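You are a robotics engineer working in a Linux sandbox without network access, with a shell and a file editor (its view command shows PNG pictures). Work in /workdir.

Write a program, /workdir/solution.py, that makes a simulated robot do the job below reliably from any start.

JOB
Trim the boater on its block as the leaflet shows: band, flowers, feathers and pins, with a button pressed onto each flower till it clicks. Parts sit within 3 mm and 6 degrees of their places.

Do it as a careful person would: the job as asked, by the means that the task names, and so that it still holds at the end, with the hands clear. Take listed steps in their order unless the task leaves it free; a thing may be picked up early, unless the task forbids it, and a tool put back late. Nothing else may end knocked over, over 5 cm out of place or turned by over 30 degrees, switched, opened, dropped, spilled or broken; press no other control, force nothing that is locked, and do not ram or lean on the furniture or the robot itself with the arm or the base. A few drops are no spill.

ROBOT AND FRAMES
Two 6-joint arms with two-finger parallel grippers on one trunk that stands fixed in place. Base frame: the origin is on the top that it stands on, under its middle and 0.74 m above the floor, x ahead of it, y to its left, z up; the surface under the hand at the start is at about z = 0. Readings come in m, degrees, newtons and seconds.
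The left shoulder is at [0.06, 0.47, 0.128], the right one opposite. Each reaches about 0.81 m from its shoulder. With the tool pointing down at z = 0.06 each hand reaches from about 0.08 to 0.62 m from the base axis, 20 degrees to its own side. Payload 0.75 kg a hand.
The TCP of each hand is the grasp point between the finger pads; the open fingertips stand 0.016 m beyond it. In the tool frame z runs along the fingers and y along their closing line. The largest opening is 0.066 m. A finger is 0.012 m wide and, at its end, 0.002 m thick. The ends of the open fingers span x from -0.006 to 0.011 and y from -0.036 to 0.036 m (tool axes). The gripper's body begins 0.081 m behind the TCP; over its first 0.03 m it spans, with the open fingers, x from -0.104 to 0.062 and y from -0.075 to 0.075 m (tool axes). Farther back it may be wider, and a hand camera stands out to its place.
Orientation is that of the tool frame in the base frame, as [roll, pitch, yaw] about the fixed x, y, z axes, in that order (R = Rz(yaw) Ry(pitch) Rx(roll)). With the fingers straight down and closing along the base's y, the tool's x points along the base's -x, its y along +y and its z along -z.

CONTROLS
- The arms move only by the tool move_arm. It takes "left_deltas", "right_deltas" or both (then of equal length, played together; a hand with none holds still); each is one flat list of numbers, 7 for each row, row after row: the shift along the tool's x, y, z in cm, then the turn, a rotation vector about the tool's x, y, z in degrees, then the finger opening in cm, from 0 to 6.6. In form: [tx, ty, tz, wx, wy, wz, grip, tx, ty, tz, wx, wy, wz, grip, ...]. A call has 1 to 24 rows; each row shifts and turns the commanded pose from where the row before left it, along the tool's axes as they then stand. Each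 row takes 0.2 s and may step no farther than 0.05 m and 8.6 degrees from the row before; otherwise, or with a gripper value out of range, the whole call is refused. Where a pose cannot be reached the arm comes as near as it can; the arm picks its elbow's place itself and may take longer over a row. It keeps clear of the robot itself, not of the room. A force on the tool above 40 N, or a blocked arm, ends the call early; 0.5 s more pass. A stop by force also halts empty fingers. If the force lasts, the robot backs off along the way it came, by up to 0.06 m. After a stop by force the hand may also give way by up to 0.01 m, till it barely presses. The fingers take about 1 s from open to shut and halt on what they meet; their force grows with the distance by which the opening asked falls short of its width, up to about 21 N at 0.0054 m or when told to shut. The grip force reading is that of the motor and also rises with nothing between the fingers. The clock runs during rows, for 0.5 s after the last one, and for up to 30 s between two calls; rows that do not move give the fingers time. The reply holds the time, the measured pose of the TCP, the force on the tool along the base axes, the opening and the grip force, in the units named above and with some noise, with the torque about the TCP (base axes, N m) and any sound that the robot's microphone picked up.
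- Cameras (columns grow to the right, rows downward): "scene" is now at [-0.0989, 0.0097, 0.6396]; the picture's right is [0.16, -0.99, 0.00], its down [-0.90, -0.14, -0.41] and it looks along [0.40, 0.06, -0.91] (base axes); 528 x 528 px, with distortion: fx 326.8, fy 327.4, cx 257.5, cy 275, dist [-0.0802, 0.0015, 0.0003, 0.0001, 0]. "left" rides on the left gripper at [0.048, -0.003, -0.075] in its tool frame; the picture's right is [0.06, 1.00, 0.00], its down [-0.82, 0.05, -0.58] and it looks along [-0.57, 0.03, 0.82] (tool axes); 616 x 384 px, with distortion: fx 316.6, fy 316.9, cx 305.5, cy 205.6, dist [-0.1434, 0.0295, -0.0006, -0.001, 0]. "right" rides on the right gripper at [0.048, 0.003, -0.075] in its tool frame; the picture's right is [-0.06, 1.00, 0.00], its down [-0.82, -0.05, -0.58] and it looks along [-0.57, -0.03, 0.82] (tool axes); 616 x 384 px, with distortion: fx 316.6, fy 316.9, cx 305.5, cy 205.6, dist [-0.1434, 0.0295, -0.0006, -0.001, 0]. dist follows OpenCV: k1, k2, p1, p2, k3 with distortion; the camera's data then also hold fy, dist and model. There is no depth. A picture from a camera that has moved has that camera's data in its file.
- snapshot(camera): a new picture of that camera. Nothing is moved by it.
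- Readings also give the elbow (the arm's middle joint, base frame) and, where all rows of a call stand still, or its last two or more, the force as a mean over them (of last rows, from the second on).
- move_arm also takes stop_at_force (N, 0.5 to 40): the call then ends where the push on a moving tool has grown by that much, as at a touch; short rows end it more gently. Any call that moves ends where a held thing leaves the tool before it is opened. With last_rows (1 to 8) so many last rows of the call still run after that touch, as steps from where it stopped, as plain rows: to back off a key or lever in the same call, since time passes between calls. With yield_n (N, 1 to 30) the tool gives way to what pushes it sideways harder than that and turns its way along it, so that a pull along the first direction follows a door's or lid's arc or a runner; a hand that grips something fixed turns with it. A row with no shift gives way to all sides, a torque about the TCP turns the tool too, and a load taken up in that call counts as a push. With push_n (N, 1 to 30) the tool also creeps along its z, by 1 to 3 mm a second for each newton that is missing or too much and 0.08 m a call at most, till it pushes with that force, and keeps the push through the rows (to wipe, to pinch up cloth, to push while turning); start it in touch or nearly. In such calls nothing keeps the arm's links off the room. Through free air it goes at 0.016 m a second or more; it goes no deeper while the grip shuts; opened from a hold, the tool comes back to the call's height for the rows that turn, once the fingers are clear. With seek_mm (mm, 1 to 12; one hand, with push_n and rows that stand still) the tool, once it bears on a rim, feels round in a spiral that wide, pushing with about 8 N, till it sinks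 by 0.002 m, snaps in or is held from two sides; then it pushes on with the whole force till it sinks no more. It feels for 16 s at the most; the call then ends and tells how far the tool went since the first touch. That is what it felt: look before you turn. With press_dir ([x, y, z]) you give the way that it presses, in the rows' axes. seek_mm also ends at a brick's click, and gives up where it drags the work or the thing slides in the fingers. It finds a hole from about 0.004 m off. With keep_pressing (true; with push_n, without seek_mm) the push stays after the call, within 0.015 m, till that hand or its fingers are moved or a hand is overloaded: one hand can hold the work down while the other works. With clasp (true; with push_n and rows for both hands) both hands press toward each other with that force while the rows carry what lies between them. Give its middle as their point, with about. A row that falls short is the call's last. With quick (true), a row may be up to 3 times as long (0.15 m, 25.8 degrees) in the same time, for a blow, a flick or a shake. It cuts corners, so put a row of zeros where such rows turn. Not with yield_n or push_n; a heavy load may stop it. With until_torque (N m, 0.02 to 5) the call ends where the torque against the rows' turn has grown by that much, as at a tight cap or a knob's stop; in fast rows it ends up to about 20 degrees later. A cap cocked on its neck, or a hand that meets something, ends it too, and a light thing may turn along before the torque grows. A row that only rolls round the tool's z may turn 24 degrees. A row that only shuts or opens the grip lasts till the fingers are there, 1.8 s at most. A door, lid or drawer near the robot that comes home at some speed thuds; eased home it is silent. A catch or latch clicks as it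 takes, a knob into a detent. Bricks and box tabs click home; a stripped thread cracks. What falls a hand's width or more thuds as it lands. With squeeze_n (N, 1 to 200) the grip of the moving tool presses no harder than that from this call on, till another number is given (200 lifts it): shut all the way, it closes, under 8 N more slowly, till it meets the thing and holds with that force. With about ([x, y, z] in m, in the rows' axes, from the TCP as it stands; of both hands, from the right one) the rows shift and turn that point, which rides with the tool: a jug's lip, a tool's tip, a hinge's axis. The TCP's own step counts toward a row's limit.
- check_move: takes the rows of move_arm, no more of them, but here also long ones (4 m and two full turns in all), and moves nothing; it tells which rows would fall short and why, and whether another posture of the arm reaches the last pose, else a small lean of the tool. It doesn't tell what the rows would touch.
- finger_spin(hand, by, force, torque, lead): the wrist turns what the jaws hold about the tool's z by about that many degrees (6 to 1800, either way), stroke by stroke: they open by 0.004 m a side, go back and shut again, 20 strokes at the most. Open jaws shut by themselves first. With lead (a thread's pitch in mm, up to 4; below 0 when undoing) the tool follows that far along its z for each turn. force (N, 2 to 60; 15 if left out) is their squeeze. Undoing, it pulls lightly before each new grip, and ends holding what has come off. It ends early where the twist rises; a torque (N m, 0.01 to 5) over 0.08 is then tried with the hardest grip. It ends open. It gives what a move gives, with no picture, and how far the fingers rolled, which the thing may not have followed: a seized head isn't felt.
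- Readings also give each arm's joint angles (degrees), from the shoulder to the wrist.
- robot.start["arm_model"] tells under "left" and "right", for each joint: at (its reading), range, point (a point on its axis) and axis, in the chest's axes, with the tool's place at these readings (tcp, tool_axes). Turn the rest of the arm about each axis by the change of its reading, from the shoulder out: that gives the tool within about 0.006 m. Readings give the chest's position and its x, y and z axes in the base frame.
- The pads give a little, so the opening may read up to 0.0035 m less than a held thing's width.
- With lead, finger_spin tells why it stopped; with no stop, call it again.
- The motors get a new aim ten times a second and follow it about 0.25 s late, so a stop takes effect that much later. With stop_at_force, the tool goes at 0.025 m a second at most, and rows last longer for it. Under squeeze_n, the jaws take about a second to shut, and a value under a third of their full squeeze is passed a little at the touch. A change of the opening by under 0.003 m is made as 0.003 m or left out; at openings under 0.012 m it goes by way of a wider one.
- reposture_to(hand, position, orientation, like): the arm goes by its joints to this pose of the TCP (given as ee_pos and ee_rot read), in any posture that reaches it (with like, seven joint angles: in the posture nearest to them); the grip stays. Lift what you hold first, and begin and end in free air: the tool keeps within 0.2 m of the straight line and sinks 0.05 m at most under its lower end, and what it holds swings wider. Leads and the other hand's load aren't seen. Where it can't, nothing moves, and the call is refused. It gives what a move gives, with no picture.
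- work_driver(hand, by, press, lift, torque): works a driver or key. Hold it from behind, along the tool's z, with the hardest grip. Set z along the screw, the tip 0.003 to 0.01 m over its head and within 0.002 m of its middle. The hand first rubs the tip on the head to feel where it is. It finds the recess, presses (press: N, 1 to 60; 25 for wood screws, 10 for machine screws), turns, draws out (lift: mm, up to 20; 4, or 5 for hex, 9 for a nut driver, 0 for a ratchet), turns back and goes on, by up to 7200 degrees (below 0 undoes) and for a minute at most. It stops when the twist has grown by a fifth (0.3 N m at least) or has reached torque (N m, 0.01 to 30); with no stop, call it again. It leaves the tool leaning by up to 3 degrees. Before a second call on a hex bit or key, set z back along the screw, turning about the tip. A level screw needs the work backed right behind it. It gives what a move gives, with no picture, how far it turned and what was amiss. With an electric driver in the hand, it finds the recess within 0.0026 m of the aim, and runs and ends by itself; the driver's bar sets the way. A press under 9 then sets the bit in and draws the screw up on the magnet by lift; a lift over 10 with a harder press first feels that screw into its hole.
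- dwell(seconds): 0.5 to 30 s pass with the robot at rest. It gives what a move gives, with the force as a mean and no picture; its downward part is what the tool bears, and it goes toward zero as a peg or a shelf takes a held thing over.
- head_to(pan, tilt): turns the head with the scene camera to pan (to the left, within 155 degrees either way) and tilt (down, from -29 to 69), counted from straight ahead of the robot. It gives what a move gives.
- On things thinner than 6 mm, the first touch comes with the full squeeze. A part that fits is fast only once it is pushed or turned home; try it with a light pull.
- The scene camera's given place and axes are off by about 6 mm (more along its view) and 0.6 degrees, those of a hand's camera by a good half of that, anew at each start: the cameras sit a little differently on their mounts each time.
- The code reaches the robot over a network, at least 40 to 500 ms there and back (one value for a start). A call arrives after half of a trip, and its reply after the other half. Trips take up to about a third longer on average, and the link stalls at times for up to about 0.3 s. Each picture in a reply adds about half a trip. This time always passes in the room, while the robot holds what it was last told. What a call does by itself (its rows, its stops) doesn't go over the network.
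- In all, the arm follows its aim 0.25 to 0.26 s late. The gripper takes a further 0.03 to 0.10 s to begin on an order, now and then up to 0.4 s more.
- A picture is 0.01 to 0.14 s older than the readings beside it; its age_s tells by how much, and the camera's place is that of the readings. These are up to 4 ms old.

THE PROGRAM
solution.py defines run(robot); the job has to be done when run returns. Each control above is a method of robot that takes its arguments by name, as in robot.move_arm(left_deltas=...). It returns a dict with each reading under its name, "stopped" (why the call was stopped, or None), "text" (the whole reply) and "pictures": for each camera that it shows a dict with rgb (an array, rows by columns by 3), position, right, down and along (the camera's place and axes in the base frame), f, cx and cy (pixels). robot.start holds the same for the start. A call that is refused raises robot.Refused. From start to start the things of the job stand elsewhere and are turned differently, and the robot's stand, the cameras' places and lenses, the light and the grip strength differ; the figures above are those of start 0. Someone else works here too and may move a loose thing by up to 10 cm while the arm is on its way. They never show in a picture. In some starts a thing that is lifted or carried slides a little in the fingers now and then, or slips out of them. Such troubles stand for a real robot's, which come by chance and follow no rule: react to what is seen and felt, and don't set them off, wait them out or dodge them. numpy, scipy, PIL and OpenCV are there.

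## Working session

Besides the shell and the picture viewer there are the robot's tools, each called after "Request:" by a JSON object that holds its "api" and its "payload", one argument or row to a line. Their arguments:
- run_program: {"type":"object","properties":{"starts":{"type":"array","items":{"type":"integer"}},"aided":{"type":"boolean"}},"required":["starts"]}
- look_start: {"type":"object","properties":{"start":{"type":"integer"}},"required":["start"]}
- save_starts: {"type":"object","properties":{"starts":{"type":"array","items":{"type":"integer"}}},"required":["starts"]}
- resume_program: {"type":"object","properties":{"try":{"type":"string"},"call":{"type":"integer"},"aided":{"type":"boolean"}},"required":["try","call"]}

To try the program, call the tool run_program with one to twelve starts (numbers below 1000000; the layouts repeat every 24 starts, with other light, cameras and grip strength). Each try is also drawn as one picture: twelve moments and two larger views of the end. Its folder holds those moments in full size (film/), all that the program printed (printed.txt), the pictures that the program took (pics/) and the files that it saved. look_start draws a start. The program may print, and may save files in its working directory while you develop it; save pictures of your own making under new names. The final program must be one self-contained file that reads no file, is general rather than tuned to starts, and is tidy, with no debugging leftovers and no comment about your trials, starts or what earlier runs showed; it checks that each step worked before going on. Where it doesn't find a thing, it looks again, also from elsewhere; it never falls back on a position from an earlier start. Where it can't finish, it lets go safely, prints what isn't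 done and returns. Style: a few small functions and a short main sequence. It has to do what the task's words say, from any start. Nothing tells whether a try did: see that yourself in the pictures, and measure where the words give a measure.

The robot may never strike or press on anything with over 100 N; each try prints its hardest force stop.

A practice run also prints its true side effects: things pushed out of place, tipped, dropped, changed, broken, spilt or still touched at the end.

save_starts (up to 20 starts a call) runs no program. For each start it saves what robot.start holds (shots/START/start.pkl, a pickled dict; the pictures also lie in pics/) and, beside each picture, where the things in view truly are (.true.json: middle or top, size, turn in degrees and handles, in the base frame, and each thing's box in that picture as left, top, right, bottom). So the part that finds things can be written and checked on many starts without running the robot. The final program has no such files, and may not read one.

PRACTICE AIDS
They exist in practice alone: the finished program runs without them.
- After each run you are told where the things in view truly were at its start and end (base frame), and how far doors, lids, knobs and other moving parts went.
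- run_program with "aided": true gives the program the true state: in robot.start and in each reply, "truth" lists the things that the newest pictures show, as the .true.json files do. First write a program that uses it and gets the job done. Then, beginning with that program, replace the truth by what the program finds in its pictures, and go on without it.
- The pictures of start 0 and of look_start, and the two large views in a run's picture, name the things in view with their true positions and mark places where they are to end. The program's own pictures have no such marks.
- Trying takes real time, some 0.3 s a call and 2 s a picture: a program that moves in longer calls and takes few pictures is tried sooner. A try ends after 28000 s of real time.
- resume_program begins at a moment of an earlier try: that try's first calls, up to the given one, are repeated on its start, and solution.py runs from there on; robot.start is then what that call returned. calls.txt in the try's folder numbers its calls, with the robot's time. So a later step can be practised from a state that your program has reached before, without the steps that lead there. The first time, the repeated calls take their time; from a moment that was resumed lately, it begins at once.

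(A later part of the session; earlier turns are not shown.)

Request:
{"api": "run_program", "payload": {
  "starts": [500,501,502,503,504,505,506,507]
}}

```text
start 500: the program ran to its end; ended at 1290 s after 651 calls; force stops 0; side effects: none; picture: runs/058_start500/film.png
truly, at the start (base frame, m): navy hat band middle [0.241, 0.274, 0.013], turned -12.0 degrees; green feather middle [0.424, 0.376, 0.07], turned -89.0 degrees; pearl hat pin middle [0.425, 0.276, 0.038], turned -89.0 degrees; purple feather middle [0.425, 0.326, 0.07], turned -89.0 degrees; pearl hat pin middle [0.426, 0.226, 0.038], turned -89.0 degrees; red felt flower middle [0.143, -0.329, 0.006], turned -114.0 degrees; yellow felt flower middle [0.157, -0.194, 0.006], turned 146.0 degrees; pink felt flower middle [0.151, 0.098, 0.006], turned -102.0 degrees; blue felt flower middle [0.323, -0.197, 0.006], turned -173.0 degrees; gilt press button middle [0.191, -0.066, 0.007], turned -37.0 degrees; gilt press button middle [0.151, -0.103, 0.007], turned -23.0 degrees; gilt press button middle [0.352, -0.127, 0.007], turned 0.0 degrees; gilt press button middle [0.336, -0.254, 0.007], turned -59.0 degrees; plain boater middle [0.342, 0.02, 0.055], turned -90.0 degrees; leaflet middle [0.59, -0.18, 0.133], turned -88.0 degrees; short brim piece middle [0.34, -0.39, 0.012], turned 90.0 degrees
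truly, at the end (base frame, m): navy hat band middle [0.342, 0.015, 0.038], turned -89.0 degrees; green feather middle [0.324, -0.073, 0.093], turned 1.0 degrees; pearl hat pin middle [0.36, 0.115, 0.061], turned -119.0 degrees; purple feather middle [0.362, -0.073, 0.093], turned 2.0 degrees; pearl hat pin middle [0.321, 0.114, 0.061], turned -84.0 degrees; red felt flower middle [0.282, 0.108, 0.031], turned -29.0 degrees; yellow felt flower middle [0.247, 0.054, 0.031], turned -150.0 degrees; pink felt flower middle [0.247, -0.015, 0.031], turned -150.0 degrees; blue felt flower middle [0.282, -0.069, 0.031], turned 151.0 degrees; gilt press button middle [0.282, 0.108, 0.044], turned 51.0 degrees; gilt press button middle [0.282, -0.069, 0.044], turned 8.0 degrees; gilt press button middle [0.247, -0.015, 0.044], turned 90.0 degrees; gilt press button middle [0.247, 0.054, 0.044], turned 33.0 degrees; long brim piece middle [0.34, -0.47, 0.012], turned 0.0 degrees; short brim piece middle [0.34, -0.55, 0.012], turned 90.0 degrees; short brim piece middle [0.34, -0.39, 0.012], turned 90.0 degrees
[651] The boater is trimmed.
[651] calls 651 pictures 147 time 1289.5 cpu 190 MB 387

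start 501: the program ran to its end; ended at 1572 s after 809 calls; force stops 0; side effects: none; picture: runs/058_start501/film.png
truly, at the start (base frame, m): navy hat band middle [0.218, 0.327, 0.013], turned 83.0 degrees; green feather middle [0.378, 0.418, 0.07], turned -83.0 degrees; pearl hat pin middle [0.389, 0.319, 0.038], turned -83.0 degrees; purple feather middle [0.385, 0.369, 0.07], turned -83.0 degrees; pearl hat pin middle [0.396, 0.269, 0.038], turned -83.0 degrees; red felt flower middle [0.134, -0.141, 0.006], turned -150.0 degrees; yellow felt flower middle [0.38, -0.128, 0.006], turned -25.0 degrees; pink felt flower middle [0.142, -0.034, 0.006], turned -33.0 degrees; blue felt flower middle [0.22, -0.208, 0.006], turned 90.0 degrees; gilt press button middle [0.407, 0.183, 0.007], turned 108.0 degrees; gilt press button middle [0.288, -0.215, 0.007], turned 18.0 degrees; gilt press button middle [0.41, -0.322, 0.007], turned 157.0 degrees; gilt press button middle [0.175, -0.256, 0.007], turned 90.0 degrees; plain boater middle [0.342, 0.02, 0.055], turned -90.0 degrees; feather holder middle [0.386, 0.344, 0.014], turned -83.0 degrees; leaflet middle [0.576, 0.31, 0.133], turned 90.0 degrees
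truly, at the end (base frame, m): navy hat band middle [0.343, 0.015, 0.038], turned -90.0 degrees; green feather middle [0.324, -0.074, 0.093], turned 0.0 degrees; pearl hat pin middle [0.363, 0.113, 0.061], turned -117.0 degrees; purple feather middle [0.362, -0.074, 0.093], turned -1.0 degrees; pearl hat pin middle [0.325, 0.113, 0.061], turned -88.0 degrees; red felt flower middle [0.281, 0.108, 0.031], turned -90.0 degrees; yellow felt flower middle [0.247, 0.053, 0.031], turned 31.0 degrees; pink felt flower middle [0.247, -0.015, 0.031], turned 30.0 degrees; blue felt flower middle [0.281, -0.07, 0.031], turned -150.0 degrees; gilt press button middle [0.282, -0.07, 0.044], turned 21.0 degrees; gilt press button middle [0.246, 0.053, 0.044], turned 138.0 degrees; gilt press button middle [0.247, -0.015, 0.044], turned 122.0 degrees; gilt press button middle [0.282, 0.108, 0.044], turned 149.0 degrees; long brim piece middle [0.34, -0.47, 0.012], turned 0.0 degrees; short brim piece middle [0.34, -0.55, 0.012], turned 90.0 degrees; short brim piece middle [0.34, -0.39, 0.012], turned 90.0 degrees
[122] the right arm was stopped: stopped in row 6 (right hand): the held thing left the tool; the commanded pose is now the measured one; trying again
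[809] The boater is trimmed.
[809] calls 809 pictures 169 time 1572.4 cpu 286 MB 673

start 502: the program ran to its end; ended at 1093 s after 601 calls; force stops 0; side effects: none; picture: runs/058_start502/film.png
truly, at the start (base frame, m): navy hat band middle [0.136, 0.235, 0.013], turned 175.0 degrees; green feather middle [0.382, 0.335, 0.07], turned -90.0 degrees; pearl hat pin middle [0.38, 0.235, 0.038], turned -90.0 degrees; purple feather middle [0.382, 0.285, 0.07], turned -90.0 degrees; pearl hat pin middle [0.38, 0.185, 0.038], turned -90.0 degrees; red felt flower middle [0.105, -0.079, 0.006], turned -92.0 degrees; yellow felt flower middle [0.374, -0.165, 0.006], turned 110.0 degrees; pink felt flower middle [0.038, -0.245, 0.006], turned -173.0 degrees; blue felt flower middle [0.312, -0.299, 0.006], turned 22.0 degrees; gilt press button middle [0.216, -0.164, 0.007], turned -122.0 degrees; gilt press button middle [0.3, -0.195, 0.007], turned -172.0 degrees; gilt press button middle [0.05, -0.144, 0.007], turned -75.0 degrees; gilt press button middle [0.112, -0.2, 0.007], turned 121.0 degrees; plain boater middle [0.292, -0.03, 0.055], turned -90.0 degrees; feather holder middle [0.38, 0.26, 0.014], turned -90.0 degrees; leaflet middle [0.552, -0.191, 0.133], turned -90.0 degrees
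truly, at the end (base frame, m): navy hat band middle [0.293, -0.034, 0.038], turned -89.0 degrees; green feather middle [0.276, -0.124, 0.093], turned -3.0 degrees; pearl hat pin middle [0.311, 0.065, 0.061], turned -119.0 degrees; purple feather middle [0.386, 0.286, 0.07], turned -91.0 degrees; pearl hat pin middle [0.273, 0.065, 0.061], turned -88.0 degrees; red felt flower middle [0.23, 0.057, 0.031], turned -29.0 degrees; yellow felt flower middle [0.196, 0.002, 0.031], turned 150.0 degrees; pink felt flower middle [0.197, -0.066, 0.031], turned -150.0 degrees; blue felt flower middle [0.233, -0.12, 0.031], turned -149.0 degrees; gilt press button middle [0.23, 0.057, 0.044], turned -63.0 degrees; gilt press button middle [0.233, -0.12, 0.044], turned -79.0 degrees; gilt press button middle [0.197, -0.066, 0.044], turned -73.0 degrees; gilt press button middle [0.196, 0.002, 0.044], turned 121.0 degrees; long brim piece middle [0.29, -0.52, 0.012], turned 0.0 degrees; short brim piece middle [0.29, -0.44, 0.012], turned 90.0 degrees; short brim piece middle [0.29, -0.6, 0.012], turned 90.0 degrees
[188] the blue flower is not where it was; trying again
[579] there is no way to take the purple feather; trying again
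[582] there is no way to take the purple feather; trying again
[585] there is no way to take the purple feather; trying again
[588] there is no way to take the purple feather; trying again
[591] there is no way to take the purple feather; trying again
[594] there is no way to take the purple feather; trying again
[597] there is no way to take the purple feather; trying again
[600] there is no way to take the purple feather; trying again
[601] Not done: purple feather
[601] calls 601 pictures 139 time 1093.0 cpu 202 MB 252

start 503: the program ran to its end; ended at 1251 s after 665 calls; force stops 0; side effects: none; picture: runs/058_start503/film.png
truly, at the start (base frame, m): navy hat band middle [0.149, 0.288, 0.013], turned -141.0 degrees; green feather middle [0.379, 0.316, 0.07], turned -88.0 degrees; pearl hat pin middle [0.381, 0.216, 0.038], turned -88.0 degrees; purple feather middle [0.381, 0.266, 0.07], turned -88.0 degrees; pearl hat pin middle [0.383, 0.166, 0.038], turned -88.0 degrees; red felt flower middle [0.09, -0.173, 0.006], turned 86.0 degrees; yellow felt flower middle [0.367, -0.267, 0.006], turned -63.0 degrees; pink felt flower middle [0.389, -0.362, 0.006], turned -158.0 degrees; blue felt flower middle [0.193, -0.227, 0.006], turned -44.0 degrees; gilt press button middle [0.091, 0.042, 0.007], turned -12.0 degrees; gilt press button middle [0.266, -0.187, 0.007], turned 145.0 degrees; gilt press button middle [0.051, -0.283, 0.007], turned 18.0 degrees; gilt press button middle [0.368, -0.193, 0.007], turned 78.0 degrees; plain boater middle [0.292, -0.03, 0.055], turned -90.0 degrees; feather holder middle [0.38, 0.241, 0.014], turned -88.0 degrees; leaflet middle [0.542, -0.19, 0.133], turned -88.0 degrees
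truly, at the end (base frame, m): navy hat band middle [0.292, -0.034, 0.038], turned -89.0 degrees; green feather middle [0.275, -0.122, 0.093], turned 2.0 degrees; pearl hat pin middle [0.31, 0.066, 0.061], turned -122.0 degrees; purple feather middle [0.312, -0.122, 0.093], turned 1.0 degrees; pearl hat pin middle [0.272, 0.065, 0.061], turned -27.0 degrees; red felt flower middle [0.23, 0.057, 0.031], turned 151.0 degrees; yellow felt flower middle [0.195, 0.002, 0.031], turned -29.0 degrees; pink felt flower middle [0.196, -0.066, 0.031], turned -30.0 degrees; blue felt flower middle [0.233, -0.12, 0.031], turned -29.0 degrees; gilt press button middle [0.233, -0.12, 0.044], turned -75.0 degrees; gilt press button middle [0.197, -0.066, 0.044], turned -120.0 degrees; gilt press button middle [0.196, 0.002, 0.044], turned -71.0 degrees; gilt press button middle [0.23, 0.057, 0.044], turned 139.0 degrees; long brim piece middle [0.29, -0.52, 0.012], turned 0.0 degrees; short brim piece middle [0.29, -0.44, 0.012], turned 90.0 degrees; short brim piece middle [0.29, -0.6, 0.012], turned 90.0 degrees
[363] the blue flower's button is not where it was; trying again
[665] The boater is trimmed.
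[665] calls 665 pictures 145 time 1250.8 cpu 202 MB 245

start 504: the program ran to its end; ended at 1223 s after 663 calls; force stops 0; side effects: none; picture: runs/058_start504/film.png
truly, at the start (base frame, m): navy hat band middle [0.162, 0.279, 0.013], turned -178.0 degrees; green feather middle [0.352, 0.391, 0.07], turned -83.0 degrees; pearl hat pin middle [0.362, 0.292, 0.038], turned -83.0 degrees; purple feather middle [0.358, 0.341, 0.07], turned -83.0 degrees; pearl hat pin middle [0.368, 0.242, 0.038], turned -83.0 degrees; red felt flower middle [0.157, -0.089, 0.006], turned -156.0 degrees; yellow felt flower middle [0.096, 0.114, 0.006], turned -107.0 degrees; pink felt flower middle [0.046, -0.182, 0.006], turned -106.0 degrees; blue felt flower middle [0.196, -0.249, 0.006], turned 85.0 degrees; gilt press button middle [0.227, -0.194, 0.007], turned 107.0 degrees; gilt press button middle [0.267, -0.234, 0.007], turned -24.0 degrees; gilt press button middle [0.379, -0.23, 0.007], turned 63.0 degrees; gilt press button middle [0.291, -0.19, 0.007], turned 103.0 degrees; plain boater middle [0.292, 0.02, 0.055], turned -90.0 degrees; leaflet middle [0.537, -0.153, 0.133], turned -92.0 degrees; feather holder middle [0.359, 0.316, 0.014], turned -83.0 degrees
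truly, at the end (base frame, m): navy hat band middle [0.293, 0.016, 0.038], turned -89.0 degrees; green feather middle [0.274, -0.073, 0.093], turned 1.0 degrees; pearl hat pin middle [0.311, 0.115, 0.061], turned -91.0 degrees; purple feather middle [0.313, -0.073, 0.093], turned 3.0 degrees; pearl hat pin middle [0.273, 0.114, 0.061], turned -62.0 degrees; red felt flower middle [0.231, 0.109, 0.031], turned 150.0 degrees; yellow felt flower middle [0.197, 0.054, 0.031], turned -90.0 degrees; pink felt flower middle [0.197, -0.014, 0.031], turned 150.0 degrees; blue felt flower middle [0.232, -0.069, 0.031], turned 91.0 degrees; gilt press button middle [0.196, 0.054, 0.044], turned 48.0 degrees; gilt press button middle [0.197, -0.015, 0.044], turned 6.0 degrees; gilt press button middle [0.232, 0.109, 0.044], turned 124.0 degrees; gilt press button middle [0.232, -0.069, 0.044], turned 163.0 degrees; long brim piece middle [0.29, -0.47, 0.012], turned 0.0 degrees; short brim piece middle [0.29, -0.55, 0.012], turned 90.0 degrees; short brim piece middle [0.29, -0.39, 0.012], turned 90.0 degrees
[34] the left arm was stopped: stopped in row 6 (left hand): the held thing left the tool; the commanded pose is now the measured one; trying again
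[663] The boater is trimmed.
[663] calls 663 pictures 151 time 1223.0 cpu 202 MB 261

start 505: the program ran to its end; ended at 1265 s after 696 calls; force stops 0; side effects: none; picture: runs/058_start505/film.png
truly, at the start (base frame, m): navy hat band middle [0.148, 0.227, 0.013], turned 2.0 degrees; green feather middle [0.37, 0.34, 0.07], turned -89.0 degrees; pearl hat pin middle [0.369, 0.24, 0.038], turned -89.0 degrees; purple feather middle [0.37, 0.29, 0.07], turned -89.0 degrees; pearl hat pin middle [0.37, 0.19, 0.038], turned -89.0 degrees; red felt flower middle [0.105, -0.049, 0.006], turned -14.0 degrees; yellow felt flower middle [0.055, -0.249, 0.006], turned 1.0 degrees; pink felt flower middle [0.393, -0.163, 0.006], turned -178.0 degrees; blue felt flower middle [0.3, -0.285, 0.006], turned -97.0 degrees; gilt press button middle [0.301, -0.21, 0.007], turned 34.0 degrees; gilt press button middle [0.239, -0.276, 0.007], turned -28.0 degrees; gilt press button middle [0.206, -0.223, 0.007], turned 82.0 degrees; gilt press button middle [0.046, -0.162, 0.007], turned 157.0 degrees; plain boater middle [0.292, -0.03, 0.055], turned -90.0 degrees; leaflet middle [0.532, -0.215, 0.133], turned -90.0 degrees; feather holder middle [0.369, 0.265, 0.014], turned -89.0 degrees
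truly, at the end (base frame, m): navy hat band middle [0.293, -0.035, 0.038], turned -90.0 degrees; green feather middle [0.274, -0.124, 0.093], turned 0.0 degrees; pearl hat pin middle [0.312, 0.064, 0.061], turned -119.0 degrees; purple feather middle [0.312, -0.122, 0.093], turned 4.0 degrees; pearl hat pin middle [0.273, 0.064, 0.061], turned -89.0 degrees; red felt flower middle [0.231, 0.058, 0.031], turned -27.0 degrees; yellow felt flower middle [0.196, 0.003, 0.031], turned 31.0 degrees; pink felt flower middle [0.196, -0.065, 0.031], turned -89.0 degrees; blue felt flower middle [0.232, -0.118, 0.031], turned -31.0 degrees; gilt press button middle [0.232, -0.119, 0.044], turned 96.0 degrees; gilt press button middle [0.196, 0.004, 0.044], turned -89.0 degrees; gilt press button middle [0.232, 0.058, 0.044], turned 171.0 degrees; gilt press button middle [0.196, -0.065, 0.044], turned -171.0 degrees; long brim piece middle [0.29, -0.52, 0.012], turned 0.0 degrees; short brim piece middle [0.29, -0.44, 0.012], turned 90.0 degrees; short brim piece middle [0.29, -0.6, 0.012], turned 90.0 degrees
[696] The boater is trimmed.
[696] calls 696 pictures 154 time 1264.7 cpu 213 MB 252

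start 506: the program ran to its end; ended at 1751 s after 733 calls; force stops 2, the hardest at 40 N; side effects: none; picture: runs/058_start506/film.png
truly, at the start (base frame, m): navy hat band middle [0.177, 0.261, 0.013], turned 152.0 degrees; green feather middle [0.371, 0.372, 0.07], turned -90.0 degrees; pearl hat pin middle [0.369, 0.272, 0.038], turned -90.0 degrees; purple feather middle [0.371, 0.322, 0.07], turned -90.0 degrees; pearl hat pin middle [0.369, 0.222, 0.038], turned -90.0 degrees; red felt flower middle [0.392, -0.208, 0.006], turned 31.0 degrees; yellow felt flower middle [0.112, -0.025, 0.006], turned 85.0 degrees; pink felt flower middle [0.358, -0.319, 0.006], turned 143.0 degrees; blue felt flower middle [0.128, -0.324, 0.006], turned -169.0 degrees; gilt press button middle [0.169, -0.073, 0.007], turned -86.0 degrees; gilt press button middle [0.406, -0.385, 0.007], turned -164.0 degrees; gilt press button middle [0.218, -0.248, 0.007], turned -99.0 degrees; gilt press button middle [0.283, -0.32, 0.007], turned 110.0 degrees; plain boater middle [0.292, -0.03, 0.055], turned -90.0 degrees; leaflet middle [0.545, -0.244, 0.133], turned -88.0 degrees; leaflet middle [0.526, 0.26, 0.133], turned 90.0 degrees
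truly, at the end (base frame, m): navy hat band middle [0.293, -0.035, 0.038], turned -90.0 degrees; green feather middle [0.371, 0.372, 0.07], turned -90.0 degrees; pearl hat pin middle [0.369, 0.272, 0.038], turned -90.0 degrees; purple feather middle [0.371, 0.322, 0.07], turned -90.0 degrees; pearl hat pin middle [0.369, 0.222, 0.038], turned -90.0 degrees; red felt flower middle [0.232, 0.058, 0.031], turned 89.0 degrees; yellow felt flower middle [0.196, 0.004, 0.031], turned 31.0 degrees; pink felt flower middle [0.196, -0.064, 0.031], turned -89.0 degrees; blue felt flower middle [0.23, -0.119, 0.031], turned -31.0 degrees; gilt press button middle [0.232, 0.059, 0.044], turned 75.0 degrees; gilt press button middle [0.406, -0.385, 0.007], turned -164.0 degrees; gilt press button middle [0.197, 0.004, 0.044], turned -46.0 degrees; gilt press button middle [0.196, -0.064, 0.044], turned -131.0 degrees; long brim piece middle [0.29, -0.52, 0.012], turned 0.0 degrees; short brim piece middle [0.29, -0.44, 0.012], turned 90.0 degrees; short brim piece middle [0.29, -0.6, 0.012], turned 90.0 degrees
[238] the right arm was stopped: stopped in row 4 (right hand): the force on the tool passed its limit at 40 N (the readings are from after the stop); the commanded pose is now the measured one; trying again
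[262] the fingers missed the red flower's button; trying again
[583] there is no way to take the blue flower's button; trying again
[605] there is no way to take the blue flower's button; trying again
[627] there is no way to take the blue flower's button; trying again
[649] there is no way to take the blue flower's button; trying again
[671] there is no way to take the blue flower's button; trying again
[693] there is no way to take the blue flower's button; trying again
[715] the blue flower's button is not where it was; trying again
[731] there is no way to take the blue flower's button; trying again
[733] Not done: blue flower's button, red flower, yellow flower, pink flower, blue flower, band, first pin, second pin, green feather, purple feather
[733] calls 733 pictures 175 time 1750.8 cpu 435 MB 499

start 507: the program ran to its end; ended at 1273 s after 663 calls; force stops 0; side effects: none; picture: runs/058_start507/film.png
truly, at the start (base frame, m): navy hat band middle [0.192, 0.245, 0.013], turned 81.0 degrees; green feather middle [0.384, 0.337, 0.07], turned -92.0 degrees; pearl hat pin middle [0.379, 0.238, 0.038], turned -92.0 degrees; purple feather middle [0.382, 0.287, 0.07], turned -92.0 degrees; pearl hat pin middle [0.377, 0.188, 0.038], turned -92.0 degrees; red felt flower middle [0.328, -0.312, 0.006], turned 146.0 degrees; yellow felt flower middle [0.051, -0.249, 0.006], turned -162.0 degrees; pink felt flower middle [0.12, 0.034, 0.006], turned -136.0 degrees; blue felt flower middle [0.077, -0.097, 0.006], turned -48.0 degrees; gilt press button middle [0.409, -0.228, 0.007], turned -104.0 degrees; gilt press button middle [0.243, -0.33, 0.007], turned -52.0 degrees; gilt press button middle [0.13, -0.2, 0.007], turned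 108.0 degrees; gilt press button middle [0.323, -0.224, 0.007], turned 115.0 degrees; plain boater middle [0.292, -0.03, 0.055], turned -90.0 degrees; feather holder middle [0.38, 0.263, 0.014], turned -92.0 degrees; leaflet middle [0.526, 0.26, 0.133], turned 90.0 degrees
truly, at the end (base frame, m): navy hat band middle [0.292, -0.033, 0.038], turned -90.0 degrees; green feather middle [0.274, -0.122, 0.093], turned -2.0 degrees; pearl hat pin middle [0.312, 0.066, 0.061], turned -120.0 degrees; purple feather middle [0.312, -0.122, 0.093], turned 1.0 degrees; pearl hat pin middle [0.273, 0.066, 0.061], turned -94.0 degrees; red felt flower middle [0.233, 0.06, 0.031], turned -92.0 degrees; yellow felt flower middle [0.197, 0.006, 0.031], turned 149.0 degrees; pink felt flower middle [0.196, -0.062, 0.031], turned -151.0 degrees; blue felt flower middle [0.231, -0.117, 0.031], turned 29.0 degrees; gilt press button middle [0.231, -0.117, 0.044], turned 14.0 degrees; gilt press button middle [0.233, 0.06, 0.045], turned -81.0 degrees; gilt press button middle [0.196, -0.063, 0.044], turned 49.0 degrees; gilt press button middle [0.197, 0.006, 0.044], turned 141.0 degrees; long brim piece middle [0.29, -0.52, 0.012], turned 0.0 degrees; short brim piece middle [0.29, -0.44, 0.012], turned 90.0 degrees; short brim piece middle [0.29, -0.6, 0.012], turned 90.0 degrees
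[266] the yellow flower's button is not where it was; trying again
[663] The boater is trimmed.
[663] calls 663 pictures 144 time 1272.7 cpu 191 MB 244
```

```bash
cd /workdir && cat dev/lg.sh; bash dev/lg.sh 058_start502 0 14 260; echo ...; bash dev/lg.sh 058_start502 520 601 230
```

```text
#!/bin/bash
# run from to [width]
awk -F'[][]' -v a=$2 -v b=$3 '$2>=a&&$2<=b' /workdir/runs/$1/log.txt | sed -E 's/ 0\.[0-4][0-9]\(0\.0\)/ ./g; s/ +/ /g; s/\[ /[/g; s/flower.s //' | cut -c1-${4:-190}
[4] survey hath(291,-27) holh(380,264) eas0(625,263) eas1(449,-190) eas2(441,-696) banb(140,237) redf(106,-76) yelf(376,-162) pinf(37,-243) bluf(313,-296) redb(215,-162) yelb(111,-198) pinb(295,-177) blub(300,-193)
[10] calibrated right ['0.98 0.65', '0.99 0.95', '0.99 1.00'] [0.7 1.7 -2.7 -5.8 2.1 -3.8 -9.3 8.1 -3.7 -2.2 5.1 2. 0.3 0.4 0.2]
...
[520] first l . . . . . . 0.82(0.7) 0.97(0.3) 0.84(0.5) green feather [378.6 337.2 28.3] yaw -94.8 tilt 0.4
[520] GRIP green feather left 5 13.6
[522] first l . . . . . . 0.91(0.3) 0.54(0.3) 0.58(0.8) green feather [378.7 337.3 28.1] yaw -94.3 tilt 0.3
[522] GRIP green feather left 5 13.8
[524] glance l . . . . . . 0.67(0.1) green feather [378.7 337.4 28.1] yaw -95.2 tilt 0.5
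[529] descend left -0.3 [-0.1 -0.5 0.3 0.5 0.1 -0.1] [4.3, -3.6, 1.1]
[530] closed 3.3 [1.1 -0.2 0.7 -0.2 0. 0.4]
[532] hold l . . . . . . 0.67(0.1) green feather [379.5 337.9 80.7] yaw -95.0 tilt 0.1 | in hand [1.1 -0.2 0.7 -0.2 0. 0.4] w3.3
[532] meeting 15 8.4 [150. 0. 170.] 105.00000000000001
[534] hold l . . . . . . 0.67(0.1) green feather [150.6 1. 166.9] yaw 105.4 tilt 0.5 | in hand [1.1 -0.2 0.7 -0.2 0. 0.4] w3.3
[537] glance r . . . . . . 0.93(1.6) green feather [150.1 1. 169.3] yaw 107.5 tilt 0.5
[539] glance r . . . . . . 0.86(0.4) green feather [149.9 1. 169.8] yaw 107.6 tilt 0.8
[542] descend left -1.6 [1.5 0. 0.5 -0.2 0.6 0.2] [0.8, 0.6, 1.0]
[543] closed 8.1 [-0.5 -0.4 2.5 0.3 0.1 -0.3]
[553] hold r 1.00(1.4) 0.93(0.8) . . . 0.92(1.6) 0.81(0.6) green feather [273.6 -122.5 107.1] yaw -2.9 tilt 1.1 | in hand [-0.4 -0.6 1.9 -0.5 0.7 -0.8] w5.9
[557] descend left -0.7 [0.6 -1. 0.4 0.1 -0.2 0.1] [1.5, 1.6, 4.0]
[558] hold r 0.96(0.3) 0.92(0.4) . 0.89(0.6) . 0.89(0.4) 0.79(0.5) green feather [275.6 -121.4 81.9] yaw -1.8 tilt 0.2 | in hand [-0.4 -0.7 1.9 -0.7 0.7 -1. ] w5.9
[562] descend left 0.0 [-0.1 -0.3 0.1 -0.3 0. 0.3] [-0.8, 0.8, 3.9]
[563] hold r 1.00(0.1) 0.94(0.2) . 0.78(0.1) . 0.88(0.1) 0.78(0.3) green feather [275. -120.8 75.9] yaw -2.1 tilt 0.4 | in hand [-0.3 -0.7 1.9 -0.8 0.7 -1.2] w5.9
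[567] descend left 0.9 [-1.1 -1.3 -0. 0.1 0.5 0.6] [1.5, 1.1, -0.3]
[568] hold r 1.00(0.4) 1.00(0.5) 0.82(0.0) 0.93(0.2) 0.84(0.1) 0.87(0.5) 0.85(3.8) green feather [275.4 -121.7 59.9] yaw -2.7 tilt 1.7 | in hand [-0.6 -1.1 2.1 -1.6 1.4 -1.5] w5.9
[571] let go hat band
[576] rest 1.00(1.1) 0.92(0.2) 0.63(0.1) 0.94(0.5) 0.67(0.0) 0.92(0.4) 0.90(0.4) green feather [275.3 -121.2 50.5] yaw -2.9 tilt 0.6 off [0.3 0. -0.2 0.5 -0. -3.4]
[576] inspected green feather True
[579] rest 1.00(0.8) . . . . . 0.99(0.4) 0.99(0.7) purple feather [379.7 287.6 28.4] yaw -91.3 tilt 6.1 off [70.4 407.6 -22.7 -5.6 4. -91.8]
[579] inspected purple feather False
[579] PRINT there is no way to take the purple feather; trying again
[582] rest 1.00(0.3) . . . . . 0.99(0.2) 0.99(0.1) purple feather [379.9 287.7 28.3] yaw -91.7 tilt 6.2 off [70.5 407.5 -22.6 -5.6 4.1 -92.2]
[582] inspected purple feather False
[582] PRINT there is no way to take the purple feather; trying again
[585] rest 1.00(0.3) . . . . . 1.00(0.4) 1.00(0.1) purple feather [379.8 287.9 28.3] yaw -92.4 tilt 6.5 off [70.4 407.6 -22.6 -5.9 4.4 -92.9]
[585] inspected purple feather False
[585] PRINT there is no way to take the purple feather; trying again
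[588] rest 1.00(0.1) . . . . . 1.00(0.2) 1.00(0.1) purple feather [379.9 287.8 28.4] yaw -91.4 tilt 6.4 off [70.5 407.4 -22.5 -5.7 4.3 -91.9]
[588] inspected purple feather False
[588] PRINT there is no way to take the purple feather; trying again
[591] rest 1.00(0.5) . . . . . 1.00(0.5) 1.00(0.1) purple feather [380.3 287.8 28.4] yaw -91.7 tilt 6.3 off [70.9 407.3 -22.5 -5.6 4.2 -92.2]
[591] inspected purple feather False
[591] PRINT there is no way to take the purple feather; trying again
[594] rest 1.00(0.2) . . . . . 1.00(0.3) 1.00(0.1) purple feather [380.1 287.8 28.3] yaw -92.2 tilt 6.5 off [70.7 407.4 -22.6 -5.8 4.4 -92.7]
[594] inspected purple feather False
[594] PRINT there is no way to take the purple feather; trying again
[597] rest 1.00(0.3) . . . . . 1.00(0.3) 0.99(0.1) purple feather [380.3 287.6 28.3] yaw -92.0 tilt 6.4 off [70.6 407.4 -22.7 -5.8 4.3 -92.5]
[597] inspected purple feather False
[597] PRINT there is no way to take the purple feather; trying again
[600] rest 1.00(0.4) . . . . . 1.00(0.3) 1.00(0.3) purple feather [380.6 287.6 28. ] yaw -92.2 tilt 7.1 off [71. 407.3 -23. -6.1 5. -92.7]
[600] inspected purple feather False
[600] PRINT there is no way to take the purple feather; trying again
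[601] PRINT Not done: purple feather
[601] PRINT calls 601 pictures 139 time 1093.0 cpu 202 MB 252
```

```bash
cd /workdir && bash dev/lg.sh 058_start506 0 14 260; echo ...; bash dev/lg.sh 058_start506 205 275 230; echo ...; bash dev/lg.sh 058_start506 575 630 260
```

```text
[4] survey hath(297,-37) holh(378,289) eas0(633,249) eas1(444,-256) eas2(439,-708) banb(189,252) redf(396,-216) yelf(118,-29) pinf(361,-327) bluf(130,-330) redb(173,-80) yelb(406,-393) pinb(220,-254) blub(285,-326)
[10] calibrated right ['0.98 0.95', '0.99 1.00', '0.94 0.99'] [-1.4 0. 0. 2.3 1.4 1.5 4.2 -7.1 -0.9 -3.1 -3.1 -0.7 -0.3 -0.2 0.2]
...
[205] hold r . . . . . 0.93(1.0) blue flower [136.1 -309.3 70.1] yaw -109.6 tilt 2.0 | in hand [-0.6 0.1 0.7 0.7 0.3 -0.3] w40.2
[208] hold r 0.96(1.6) 0.88(0.5) 0.84(0.2) . 0.80(0.6) 0.93(0.7) blue flower [237. -125.8 78.2] yaw 28.6 tilt 1.3 | in hand [-0.6 0.1 0.5 -0.4 -0.3 -0.2] w40.2
[212] descend left -0.4 [0.2 0.8 0.4 0.1 -0.1 -0.1] [0.4, 0.8, 4.3]
[213] hold r 1.00(0.6) 0.92(0.2) 0.93(0.2) . 0.85(0.1) 0.95(0.7) blue flower [235.5 -124.7 54. ] yaw 28.9 tilt 0.3 | in hand [-0.6 0. 0.5 -0.6 -0.3 -0.3] w40.2
[215] descend left 0.3 [0.2 0.1 -0.3 -0.1 -0.4 0.1] [-0.1, 0.3, 2.6]
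[216] hold r 1.00(0.1) 0.90(0.2) 0.88(0.0) . 0.84(0.1) 0.98(0.6) blue flower [234.6 -124.5 47.7] yaw 28.8 tilt 0.7 | in hand [-0.7 0. 0.5 -0.8 -0.3 -0.2] w40.2
[219] descend left 0.4 [0.7 -0.9 -0.3 -0.1 -0.4 -0.2] [-0.1, 0.9, 2.5]
[220] hold r 0.98(0.3) 0.88(0.3) 0.88(0.0) . 0.85(0.1) 0.95(0.5) blue flower [234.7 -123.2 33.7] yaw 28.9 tilt 0.6 | in hand [-0.6 0. 0.5 -0.8 -0.3 -0.3] w40.2
[224] rest 1.00(0.7) 0.88(0.3) 0.83(0.1) 0.96(0.1) 0.70(0.3) 0.96(1.5) blue flower [233.8 -124. 25.6] yaw 27.7 tilt 1.0 off [-0.4 0.3 1.4 -0.9 -1.1 -1. ]
[224] let go hat band
[229] rest 0.97(1.4) 0.83(0.2) 0.91(0.4) 0.89(0.7) 0.86(0.7) 0.96(0.5) red flower [238.2 52.5 24.9] yaw 28.2 tilt 0.7 off [-0.3 -0.1 0.4 -0.7 -0.9 -0.3]
[229] inspected red flower True
[229] GRIP red button right 1 28.5
[234] first r 1.00(0.6) 0.88(0.4) 0.97(0.4) . . 0.89(0.3) 0.85(8.4) 0.93(1.1) red button [172.9 -78.3 0. ] yaw -0.0 tilt 0.0
[234] GRIP red button right 1 18.9
[236] glance r 1.00(0.1) 0.89(0.1) . 1.00(0.0) . 1.00(0.1) 0.95(0.2) red button [172.9 -78.2 0. ] yaw 0.0 tilt 0.0
[238] !! move_arm stopped in row 4 (right hand): the force on the tool passed its limit at 40 N (the reading
[238] PRINT the right arm was stopped: stopped in row 4 (right hand): the force on the tool passed its limit at 40 N (the readings are from after the stop); the commanded pose is now the measured one; trying again
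[241] rest 1.00(0.4) 0.80(0.9) 1.00(1.3) . 0.83(0.6) 0.92(0.5) red flower [238.4 53.3 24.6] yaw 27.1 tilt 0.2 off [-0.1 -0.2 0.5 -0. -0.5 -1.6]
[241] inspected red flower True
[246] survey hath(296,-35) holh(377,291) eas0(632,250) eas1(443,-255) eas2(437,-706) redb(178,-87) yelb(171,-76) pinb(405,-391) blub(218,-253)
[246] GRIP red button right 2 34.0
[249] first r 1.00(1.1) 0.77(0.5) 0.97(0.0) . . 0.88(0.3) 0.90(10.5) 0.97(2.6) red button [173.4 -78.2 0. ] yaw 0.0 tilt 0.0
[249] GRIP red button right 5 20.2
[254] first r 1.00(1.9) 0.94(0.3) 0.95(0.2) 0.52(0.0) . . 0.94(0.3) 0.94(0.1) red button [173.2 -77.9 -0. ] yaw 0.0 tilt 0.0
[254] GRIP red button right 5 19.2
[256] glance r 0.95(0.3) 0.94(0.3) 0.94(0.1) 0.79(0.3) . . 0.90(0.1) red button [173.3 -77.8 -0. ] yaw 0.0 tilt 0.0
[259] descend left 18.9 [1.3 -1.3 -19.2 0.4 0.2 0.9] [-1.5, -3.5, 6.3]
[262] PRINT the fingers missed the red button; trying again
[268] rest 0.79(4.3) 0.57(3.2) 0.85(0.4) 0.77(1.0) 0.68(1.8) 0.92(2.7) red flower [240.8 54.5 27.2] yaw 26.3 tilt 3.2 off [0.5 0.6 2.2 -1.6 -2.7 -0.7]
[268] inspected red flower True
[271] survey hath(298,-36) holh(377,291) eas0(632,250) eas1(443,-254) eas2(437,-706) redb(405,-391) yelb(218,-253) pinb(283,-324) blub?
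[271] patch 1 [214. -32. 25.]
[271] trace red button [214. -32. 18.] yaw 0.0 tilt 0.0
...
[583] patch 3 [216. -28. 25.]
[583] recognised 0.65 [220.5 -18.1 34. ] tilt 122
[583] EXAMINED blue button [220.5 -18.1 34. ] yaw 97.5 tilt 122.1
[583] PRINT there is no way to take the blue button; trying again
[589] rest 1.00(1.2) 0.89(0.2) 0.68(0.5) 0.81(0.2) 0.87(0.4) 0.95(0.4) blue flower [234.2 -124.5 24. ] yaw 27.1 tilt 0.4 off [-0.1 0.3 0.2 -0.6 -0.6 -2. ]
[589] inspected blue flower True
[592] survey hath(296,-36) holh(376,291) eas0(632,251) eas1(443,-254) eas2(437,-705) blub(405,-391)
[592] patch 1 [214. -34. 25.]
[592] trace blue button [214. -34. 18.] yaw 0.0 tilt 0.0
[605] patch 3 [216. -28. 25.]
[605] recognised 0.62 [224. -21.2 27.5] tilt 123
[605] EXAMINED blue button [224. -21.2 27.5] yaw 86.6 tilt 124.0
[605] PRINT there is no way to take the blue button; trying again
[611] rest 1.00(1.0) 0.85(0.2) 0.67(0.4) 0.74(0.2) 0.86(0.4) 0.97(0.4) blue flower [234.3 -124.3 24. ] yaw 27.8 tilt 0.5 off [0. 0.4 0.2 -0.6 -0.8 -1.2]
[611] inspected blue flower True
[614] survey hath(296,-36) holh(376,291) eas0(631,251) eas1(443,-254) eas2(437,-705) blub(405,-391)
[614] patch 1 [214. -34. 25.]
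[614] trace blue button [219.8 -34.5 28.9] yaw 86.6 tilt 124.0
[627] patch 3 [216. -28. 25.]
[627] recognised 0.63 [220.8 -17.5 33.6] tilt 120
[627] EXAMINED blue button [220.8 -17.5 33.6] yaw -49.8 tilt 120.8
[627] PRINT there is no way to take the blue button; trying again
```

```bash
cd /workdir && cat src/e_survey.py; cat dev/t4.py
```

```text
# ---------------------------------------------------------------- finding things

PITCH = 2.0
GROUND = np.stack(np.meshgrid(np.arange(-80, 680, PITCH), np.arange(-800, 800, PITCH), indexing='ij'), -1)
IN_REACH = ((abs(np.hypot(GROUND[..., 0] - 60, abs(GROUND[..., 1]) - 470) - 395) < 285)
            & (GROUND[..., 0] > -20) & (abs(GROUND[..., 1]) < 560))
# Hue (an angle in the plane of red and blue over green), its leeway and saturation, counted from the table's colour.
HUES = {'red': (-2, 20, 0.35), 'yellow': (-74, 30, 0.13), 'pink': (35, 30, 0.1), 'blue': (114, 22, 0.3),
        'green': (-117, 22, 0.15), 'purple': (56, 22, 0.25), 'gilt': (-62, 22, 0.3), 'straw': (-70, 35, 0.1),
        'wood': (-37, 22, 0.18), 'navy': (100, 28, 0.28)}
PALE = ('yellow', 'pink', 'straw', 'wood')      # colours that sunlight may bleach


def stencils(inside, around, reach, yaws=(0,)):
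    """For each yaw, two masks in the plan's grid, from conditions on x and y."""
    x, y = np.meshgrid(*[np.arange(-reach, reach + 1, PITCH)] * 2, indexing='ij')
    turned = {yaw: np.tensordot(turn('z', -yaw)[:2, :2], [x, y], 1) for yaw in yaws}
    return {yaw: [rule(*xy).astype(np.float32) for rule in (inside, around)] for yaw, xy in turned.items()}


def ring(a, b):
    return lambda x, y: (a <= np.hypot(x, y)) & (np.hypot(x, y) <= b)


def frame(inner, outer):
    return lambda x, y: ((abs(x) >= inner[0]) | (abs(y) >= inner[1])) & (abs(x) <= outer[0]) & (abs(y) <= outer[1])


def standing(across, yaw):
    """The spread of a thing that stands on the table."""
    return across, across, 0.2, 0.1, 0.1, yaw


class Survey:
    """Searches one picture for the things on the table, by their colours in a plan view."""

    def __init__(self, cell, view):
        self.cell, self.view = cell, view
        logs = np.log(view.rgb + 12)
        self.tones = np.dstack([logs[..., 0] - logs[..., 1], logs[..., 2] - logs[..., 1], logs.mean(-1)])
        self.bleached = np.clip((view.rgb.min(-1) - 225) / 15, 0, 1)
        near = (abs(GROUND - (220, 0)) < (200, 420)).all(-1) & (self.plan(self.free() - self.bleached, 0) > 0.9)
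        self.tones -= np.median(self.plan(self.tones, 0)[near] if near.any() else self.tones.reshape(-1, 3), 0)

    def plan(self, image, height):
        pixels = self.view.project(np.pad(GROUND, ((0, 0), (0, 0), (0, 1)), constant_values=height))
        return cv2.remap(image.astype(np.float32), pixels.astype(np.float32), None, cv2.INTER_LINEAR)

    def free(self, *clear):
        """The pixels that show nothing which is already known, but for the things and solids that count as clear."""
        mask, back = np.ones(self.view.rgb.shape[:2], np.float32), inv(self.view.pose())
        clouds = [apply(back @ T, s.points) for T, pieces in self.cell.bodies(self.view.camera, *clear)
                  for s in pieces if s not in clear]
        for cloud in [c[c[:, 2] > 10] for c in clouds if norm(c, axis=1).min() > 140] + list(self.view.covers):
            if len(cloud):
                cv2.fillConvexPoly(mask, cv2.convexHull(self.view.pixels(cloud).round().astype(np.int32)), 0)
        return mask

    def occupied(self):
        """The places in the plan where something that is already known stands."""
        mask = np.zeros(GROUND.shape[:2], np.float32)
        for T, pieces in self.cell.bodies(*self.cell.arms):
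            for cloud in [apply(T, s.points) for s in pieces if apply(T, s.points)[:, 2].min() < 3]:
                cv2.fillConvexPoly(mask, cv2.convexHull(((cloud[:, :2] - GROUND[0, 0]) / PITCH)[:, ::-1].astype(np.int32)), 1)
        return mask

    def like(self, colour, if_bleached=0.6):
        hue, leeway, saturation = HUES[colour]
        off = wrap(np.degrees(np.arctan2(self.tones[..., 1], self.tones[..., 0])) - hue)
        likeness = np.clip(2 * norm(self.tones[..., :2], axis=-1) / saturation - 1, 0, 1) * np.exp(-(off / leeway) ** 4)
        return np.maximum(likeness, if_bleached * self.bleached * (colour in PALE))

    def dark(self):
        return np.clip(-self.tones[..., 2] / 0.5 - 1, 0, 1)

    def ribbon(self):
        return np.maximum(self.like('navy'), 0.5 * self.dark())

    def share(self, image, points):
        pixels = self.view.project(points).astype(np.float32)
        found, shown = (cv2.remap(layer.astype(np.float32), pixels[None], None, cv2.INTER_LINEAR).sum()
                        for layer in (image, np.ones_like(image)))
        return found / max(shown, 1)

    def spot(self, image, height, masks, least, within=IN_REACH):
        """The pose on the table at which a stencil's inside stands out most from its surround, if it
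        does so by `least`. Up to half of it may be hidden."""
        free = self.plan(self.free(), height)
        image, best = self.plan(image, height) * free, None
        doubts = sum(norm(GROUND - point[:2], axis=-1) < 25 for point in self.cell.doubts)
        doubts, occupied = doubts * least * (0.2 if self.view.camera else 0.8), self.occupied()
        for yaw, pair in masks.items():
            inside, around = (cv2.filter2D(image, -1, mask, borderType=cv2.BORDER_CONSTANT)
                              / np.maximum(cv2.filter2D(free, -1, mask), mask.sum() / 2) for mask in pair)
            vacant = cv2.filter2D(occupied, -1, pair[0]) < 0.2 * pair[0].sum()
            score = (inside - around - doubts) * within * vacant
            if score.max() > least:
                least, best = score.max(), shift(*GROUND.reshape(-1, 2)[score.argmax()]) @ turn('z', yaw)
        return best

    def settle(self, thing, guesses, sigma, least):
        if self.cell.match(self.view, thing, guesses, sigma, least) < least:
            thing.forget()

    def hat(self, thing):
        T = self.spot(self.like('straw'), BRIM_TOP, stencils(ring(0, 122), ring(138, 160), 160), 0.3)
        if T is not None:
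            self.settle(thing, [T], standing(10, 3), 0.5)

    def easel(self, thing):
        """An easel close behind the hat: its white front edge, whether it shows its print or its back,
        then its outline along that edge."""
        def support(T):
            edges = outline(self.view, EASEL, inv(self.view.pose()) @ T)
            if not len(edges.points) or any(abs(T[1, 3] - y) < EASEL_WIDTH - 10 for y in taken):
                return -np.inf
            at, low = self.view.pixels(edges.points)[None], apply(self.view.pose(), edges.points)[:, 2] < 10
            score = edge_scores(self.view, at, edges.normals * 2, np.where(low[:, None, None], BRIGHT, ANY))
            return ((score - 0.3) * cv2.remap(free, at.astype(np.float32), None, cv2.INTER_NEAREST)).sum()

        free = self.free()
        taken = [t.pose()[1, 3] for t in self.cell.things.values() if t.shape is EASEL and t.located()]
        behind = abs(GROUND[..., 0] - self.cell['hat'].pose()[0, 3] - 140) < 70
        behind &= (abs(GROUND[..., 1:] - taken) > EASEL_WIDTH - 40).all(-1)
        brighter = cv2.filter2D(self.tones[..., 2], -1, np.array([[1], [1], [0], [-1], [-1]]) / 2)
        line = stencils(frame((0, 0), (2, 210)), frame((8, 210), (8, 230)), 230, np.arange(-6, 7, 1.5))
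        T = self.spot(np.clip(brighter / 0.2, 0, 1), 2, line, 0.4, behind)
        if T is not None:
            ink = cv2.morphologyEx(self.tones[..., 2], cv2.MORPH_BLACKHAT, np.ones((5, 5))) > 0.15
            face = apply(T @ turn('y', 30), block((0, 0), (-150, 150), (20, 170), 5))
            printed = self.share(ink * free, face) > 0.08 * self.share(free * (1 - self.bleached), face)
            way = np.eye(4) if printed else shift(EASEL_DEPTH) @ turn('z', 180)
            T = max((T @ shift(0, y) @ way for y in range(-180, 181, 4)), key=support)
            self.cell.match(self.view, thing, [T], standing(5, 1.5))

    def holder(self, thing):
        oblong = stencils(frame((0, 0), (100, 30)), frame((110, 44), (124, 58)), 138, range(0, 180, 10))
        within = IN_REACH
        if self.cell['purple feather'].carrier is thing:
            purple = cv2.blur(self.plan(self.like('purple'), HOLDER_TOP + 60), (5, 5)) > 0.5
            within = within & (cv2.dilate(purple.astype(np.uint8), np.ones((41, 41))) > 0)
        T = self.spot(self.like('wood'), HOLDER_TOP / 2, oblong, 0.3, within)
        if T is not None:
            def plumes(H):
                return sum(self.share(self.like(name.split()[0]), apply(H @ shift(x, 0, HOLDER_TOP), block(
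                    (-12, 12), (3, 3), (45, 85), 4))) for name, x in HOLES.items() if 'feather' in name)
            self.settle(thing, max(T, T @ turn('z', 180), key=plumes) @ turn('z', (-5, 0, 5)), standing(5, 4), 0.4)

    def band(self, thing):
        hoop = stencils(ring(72, 88), lambda x, y: ring(40, 60)(x, y) | ring(100, 110)(x, y), 110)
        T = self.spot(self.ribbon(), BAND_TOP / 2, hoop, 0.2)
        if T is not None:
            red, ways = self.like('red'), T @ turn('z', range(0, 360, 5))
            bows = [self.share(red, apply(B, block((88, 110), (-36, 36), (12, 24), 4))) for B in ways]
            if max(bows) > 0.12:
                self.settle(thing, ways[np.argmax(bows)] @ turn('z', (-8, 0, 8)), standing(5, 6), 0.4)

    def flower(self, thing):
        T = self.spot(self.like(thing.name.split()[0]), 7, stencils(ring(0, 19), ring(27, 35), 36), 0.45)
        if T is not None:
            self.cell.match(self.view, thing, [T @ turn('z', yaw) for yaw in (0, 20, 40)], standing(3, 15))

    def button(self, thing):
        T = self.spot(self.like('gilt'), 7, stencils(ring(0, 8), ring(14, 20), 20), 0.55)
        if T is not None:
            self.settle(thing, [T], standing(4, 0.1), 0.7 if self.view.camera else 0)

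    def patch(self, part):
        """The pixels that may show a part's patch of colour, also in front of things of other colours. What
        is coloured like the straw must stand out from it, and be crisper than a shadow."""
        colour, band = part.colour, self.cell['band']
        others = [t for t in self.cell.things.values() if isinstance(t, Part) and t is not band
                  and abs(wrap(HUES[t.colour][0] - HUES[colour][0])) > 30]
        free = self.free(*HAT_SOLIDS[:3], *band.solids[:1 if colour in ('red', 'yellow', 'gilt') else 3], *others)
        image, straw = self.like(colour, 0) * free, self.free(*HAT_SOLIDS[:3]) > self.free()
        if colour in ('yellow', 'gilt') and straw.any():
            blur = partial(cv2.GaussianBlur, ksize=None)
            detail = abs(blur(self.tones[..., 2], sigmaX=0.8) - blur(self.tones[..., 2], sigmaX=2))
            apart = norm(self.tones[..., :2] - np.median(self.tones[straw][:, :2], 0), axis=-1)
            clearly = np.clip(apart / 0.08 - 0.3, 0, 1) * np.clip(blur(detail, sigmaX=2) / 0.025 - 0.6, 0, 1)
            inner = cv2.erode(blur(image, sigmaX=0.8), np.ones((7, 7) if self.view.camera else (3, 3)))
            image = np.where(free > self.free(), inner * clearly, image)
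        return image * (1 - 0.7 * self.dark() * (colour == 'blue'))

    def room(self):
        """For each place in the plan, the distance to the nearest unknown thing."""
        strange = self.plan((norm(self.tones[..., :2], axis=-1) > 0.12) * self.free(), 12) > 0.5
        strange = cv2.morphologyEx(strange.astype(np.uint8), cv2.MORPH_OPEN, np.ones((7, 7)))
        return PITCH * cv2.distanceTransform(1 - strange, cv2.DIST_L2, 3)


def clutter_gaps(cell, points):
    """Distance from points to the unknown things on the table, which are taken to be low."""
    i, j = np.moveaxis(np.clip((points[..., :2] - GROUND[0, 0]) / PITCH, 0, np.subtract(cell.room.shape, 1)), -1, 0)
    return np.hypot(cell.room[i.astype(int), j.astype(int)], np.maximum(points[..., 2] - 25, 0))
exec(open('/workdir/dev/lib.py').read())
def rundir(a): return sorted(glob.glob(f'/workdir/runs/*{a}'))[-1]
def getdump(run): return pickle.load(open(run+'/dump.pk','rb'))
def shot_view(s):
    pic=dict(rgb=cv2.imdecode(s['jpg'],1),f=s['focus'][0],fy=s['focus'][1],cx=s['middle'][0],cy=s['middle'][1],dist=s['dist'])
    return View(s['side'],pic,lambda:s['cam'],s['covers'])
def shots(run,ns,out='pics/a.png',cols=3,crop=None,k=1,marks=True):
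    D=getdump(run);ims=[]
    for s in D['shots']:
        if s['n'] not in ns: continue
        v=shot_view(s);im=big(v,k)
        for f in s['fits'] if marks else []: overlay(im,v,[Layer(*l) for l in f['shape']],v.pose()@f['after'],k,.8)
        if crop: im=im[crop[1]*k:crop[3]*k,crop[0]*k:crop[2]*k].copy()
        cv2.putText(im,str(s['n'])+' '+' '.join('%.2f'%f['share'] for f in s['fits']),(3,14),0,.5,(0,255,255),1);ims.append(im)
    mont(ims,out,cols)
if __name__=='__main__':
    run=rundir(sys.argv[1]);ns=[int(x) for x in sys.argv[2].split(',')]
    shots(run,ns,cols=int(sys.argv[3]) if len(sys.argv)>3 else 3,crop=eval(sys.argv[4]) if len(sys.argv)>4 else None,k=int(sys.argv[5]) if len(sys.argv)>5 else 1,marks=len(sys.argv)<7)
```

```bash
cd /workdir && bash dev/lg.sh 058_start506 271 583 200 | grep -v -E "descend|hold|rest |glance|let go" | head -90; ls runs | grep -E "start(2|26|50|122|314|218)$"
```

```text
[271] survey hath(298,-36) holh(377,291) eas0(632,250) eas1(443,-254) eas2(437,-706) redb(405,-391) yelb(218,-253) pinb(283,-324) blub?
[271] patch 1 [214. -32. 25.]
[271] trace red button [214. -32. 18.] yaw 0.0 tilt 0.0
[284] patch 3 [170. -78. 5.]
[284] recognised 0.93 [172.9 -78.1 -2.8] tilt 0
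[284] EXAMINED red button [172.9 -78.1 0. ] yaw -0.0 tilt 0.0
[284] GRIP red button right 4 22.9
[289] first r 0.96(1.7) 0.83(0.3) 0.97(0.6) 0.79(0.3) 1.00(0.2) 0.92(0.1) 1.00(4.1) red button [169.1 -79.5 -0. ] yaw 0.0 tilt 0.0
[289] GRIP red button left 5 20.5
[296] first l 0.97(3.0) 0.98(0.4) 0.94(0.5) 0.90(0.2) . . 0.90(3.8) red button [172.8 -78.4 -0.1] yaw 0.0 tilt 0.0
[296] GRIP red button right 4 22.7
[303] first r 0.98(1.3) 0.82(0.3) 0.97(0.5) 0.74(0.1) 1.00(0.1) 0.93(0.0) 1.00(3.9) red button [169.2 -79.6 -0.1] yaw 0.0 tilt 0.0
[310] closed 16.0 [-0.6 0. 0.7 0.2 0.1 -0.1]
[313] relay [97.5 -124.5 0. ]
[331] GRIP red button right 1 8.9
[336] first r 1.00(2.8) 0.81(0.7) 0.71(0.5) . . . 0.97(3.6) red button [101.4 -125.2 0.1] yaw -0.0 tilt 0.0
[336] GRIP red button right 1 8.2
[338] first r . . . . . . 0.94(1.9) red button [101.1 -123.4 0.1] yaw -0.0 tilt 0.0
[338] GRIP red button right 1 8.1
[340] first r . . . . . . 0.90(0.2) red button [101. -123.6 0.1] yaw -0.0 tilt 0.0
[347] closed 16.4 [-0.1 0. 1.3 0. 0.2 0.1]
[385] !! move_arm heard: snap
[386] pressed
[388] inspected yellow flower True
[397] patch 3 [220. -254. 5.]
[397] recognised 0.99 [220. -253.7 -0.3] tilt 0
[397] EXAMINED yellow button [220. -253.7 0. ] yaw -0.0 tilt 0.0
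[397] GRIP yellow button right 0 5.1
[399] first r . . . . . . 1.00(0.5) yellow button [220.2 -254.1 -0. ] yaw -0.0 tilt 0.0
[399] GRIP yellow button right 0 4.9
[407] closed 16.8 [0.6 0. 0.1 0. -0. -0.2]
[505] !! move_arm heard: snap
[506] pressed
[508] inspected pink flower True
[515] patch 3 [286. -326. 5.]
[515] recognised 0.99 [284.4 -325.9 -1.8] tilt 0
[515] EXAMINED pink button [284.4 -325.9 0. ] yaw 0.0 tilt 0.0
[515] GRIP pink button right 0 4.4
[517] first r . . . . . . 1.00(0.7) pink button [285.1 -326. -0. ] yaw 0.0 tilt 0.0
[517] GRIP pink button right 0 4.2
[524] closed 16.4 [-0.1 0. 0.6 0.2 0. -0.1]
[564] !! move_arm heard: snap
[565] pressed
[567] inspected blue flower True
[570] survey hath(296,-36) holh(376,291) eas0(632,251) eas1(443,-254) eas2(437,-706) blub(405,-391)
[570] patch 1 [214. -34. 25.]
[570] trace blue button [214. -34. 18.] yaw 0.0 tilt 0.0
[583] patch 3 [216. -28. 25.]
[583] recognised 0.65 [220.5 -18.1 34. ] tilt 122
[583] EXAMINED blue button [220.5 -18.1 34. ] yaw 97.5 tilt 122.1
[583] PRINT there is no way to take the blue button; trying again
016_start26
026_start50
027_start50
031_start122
052_start314
```

```bash
cd /workdir && python3 dev/t4.py 058_start506 234,236,254,256,271,583 3 && echo
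```

```text
(no output)
```

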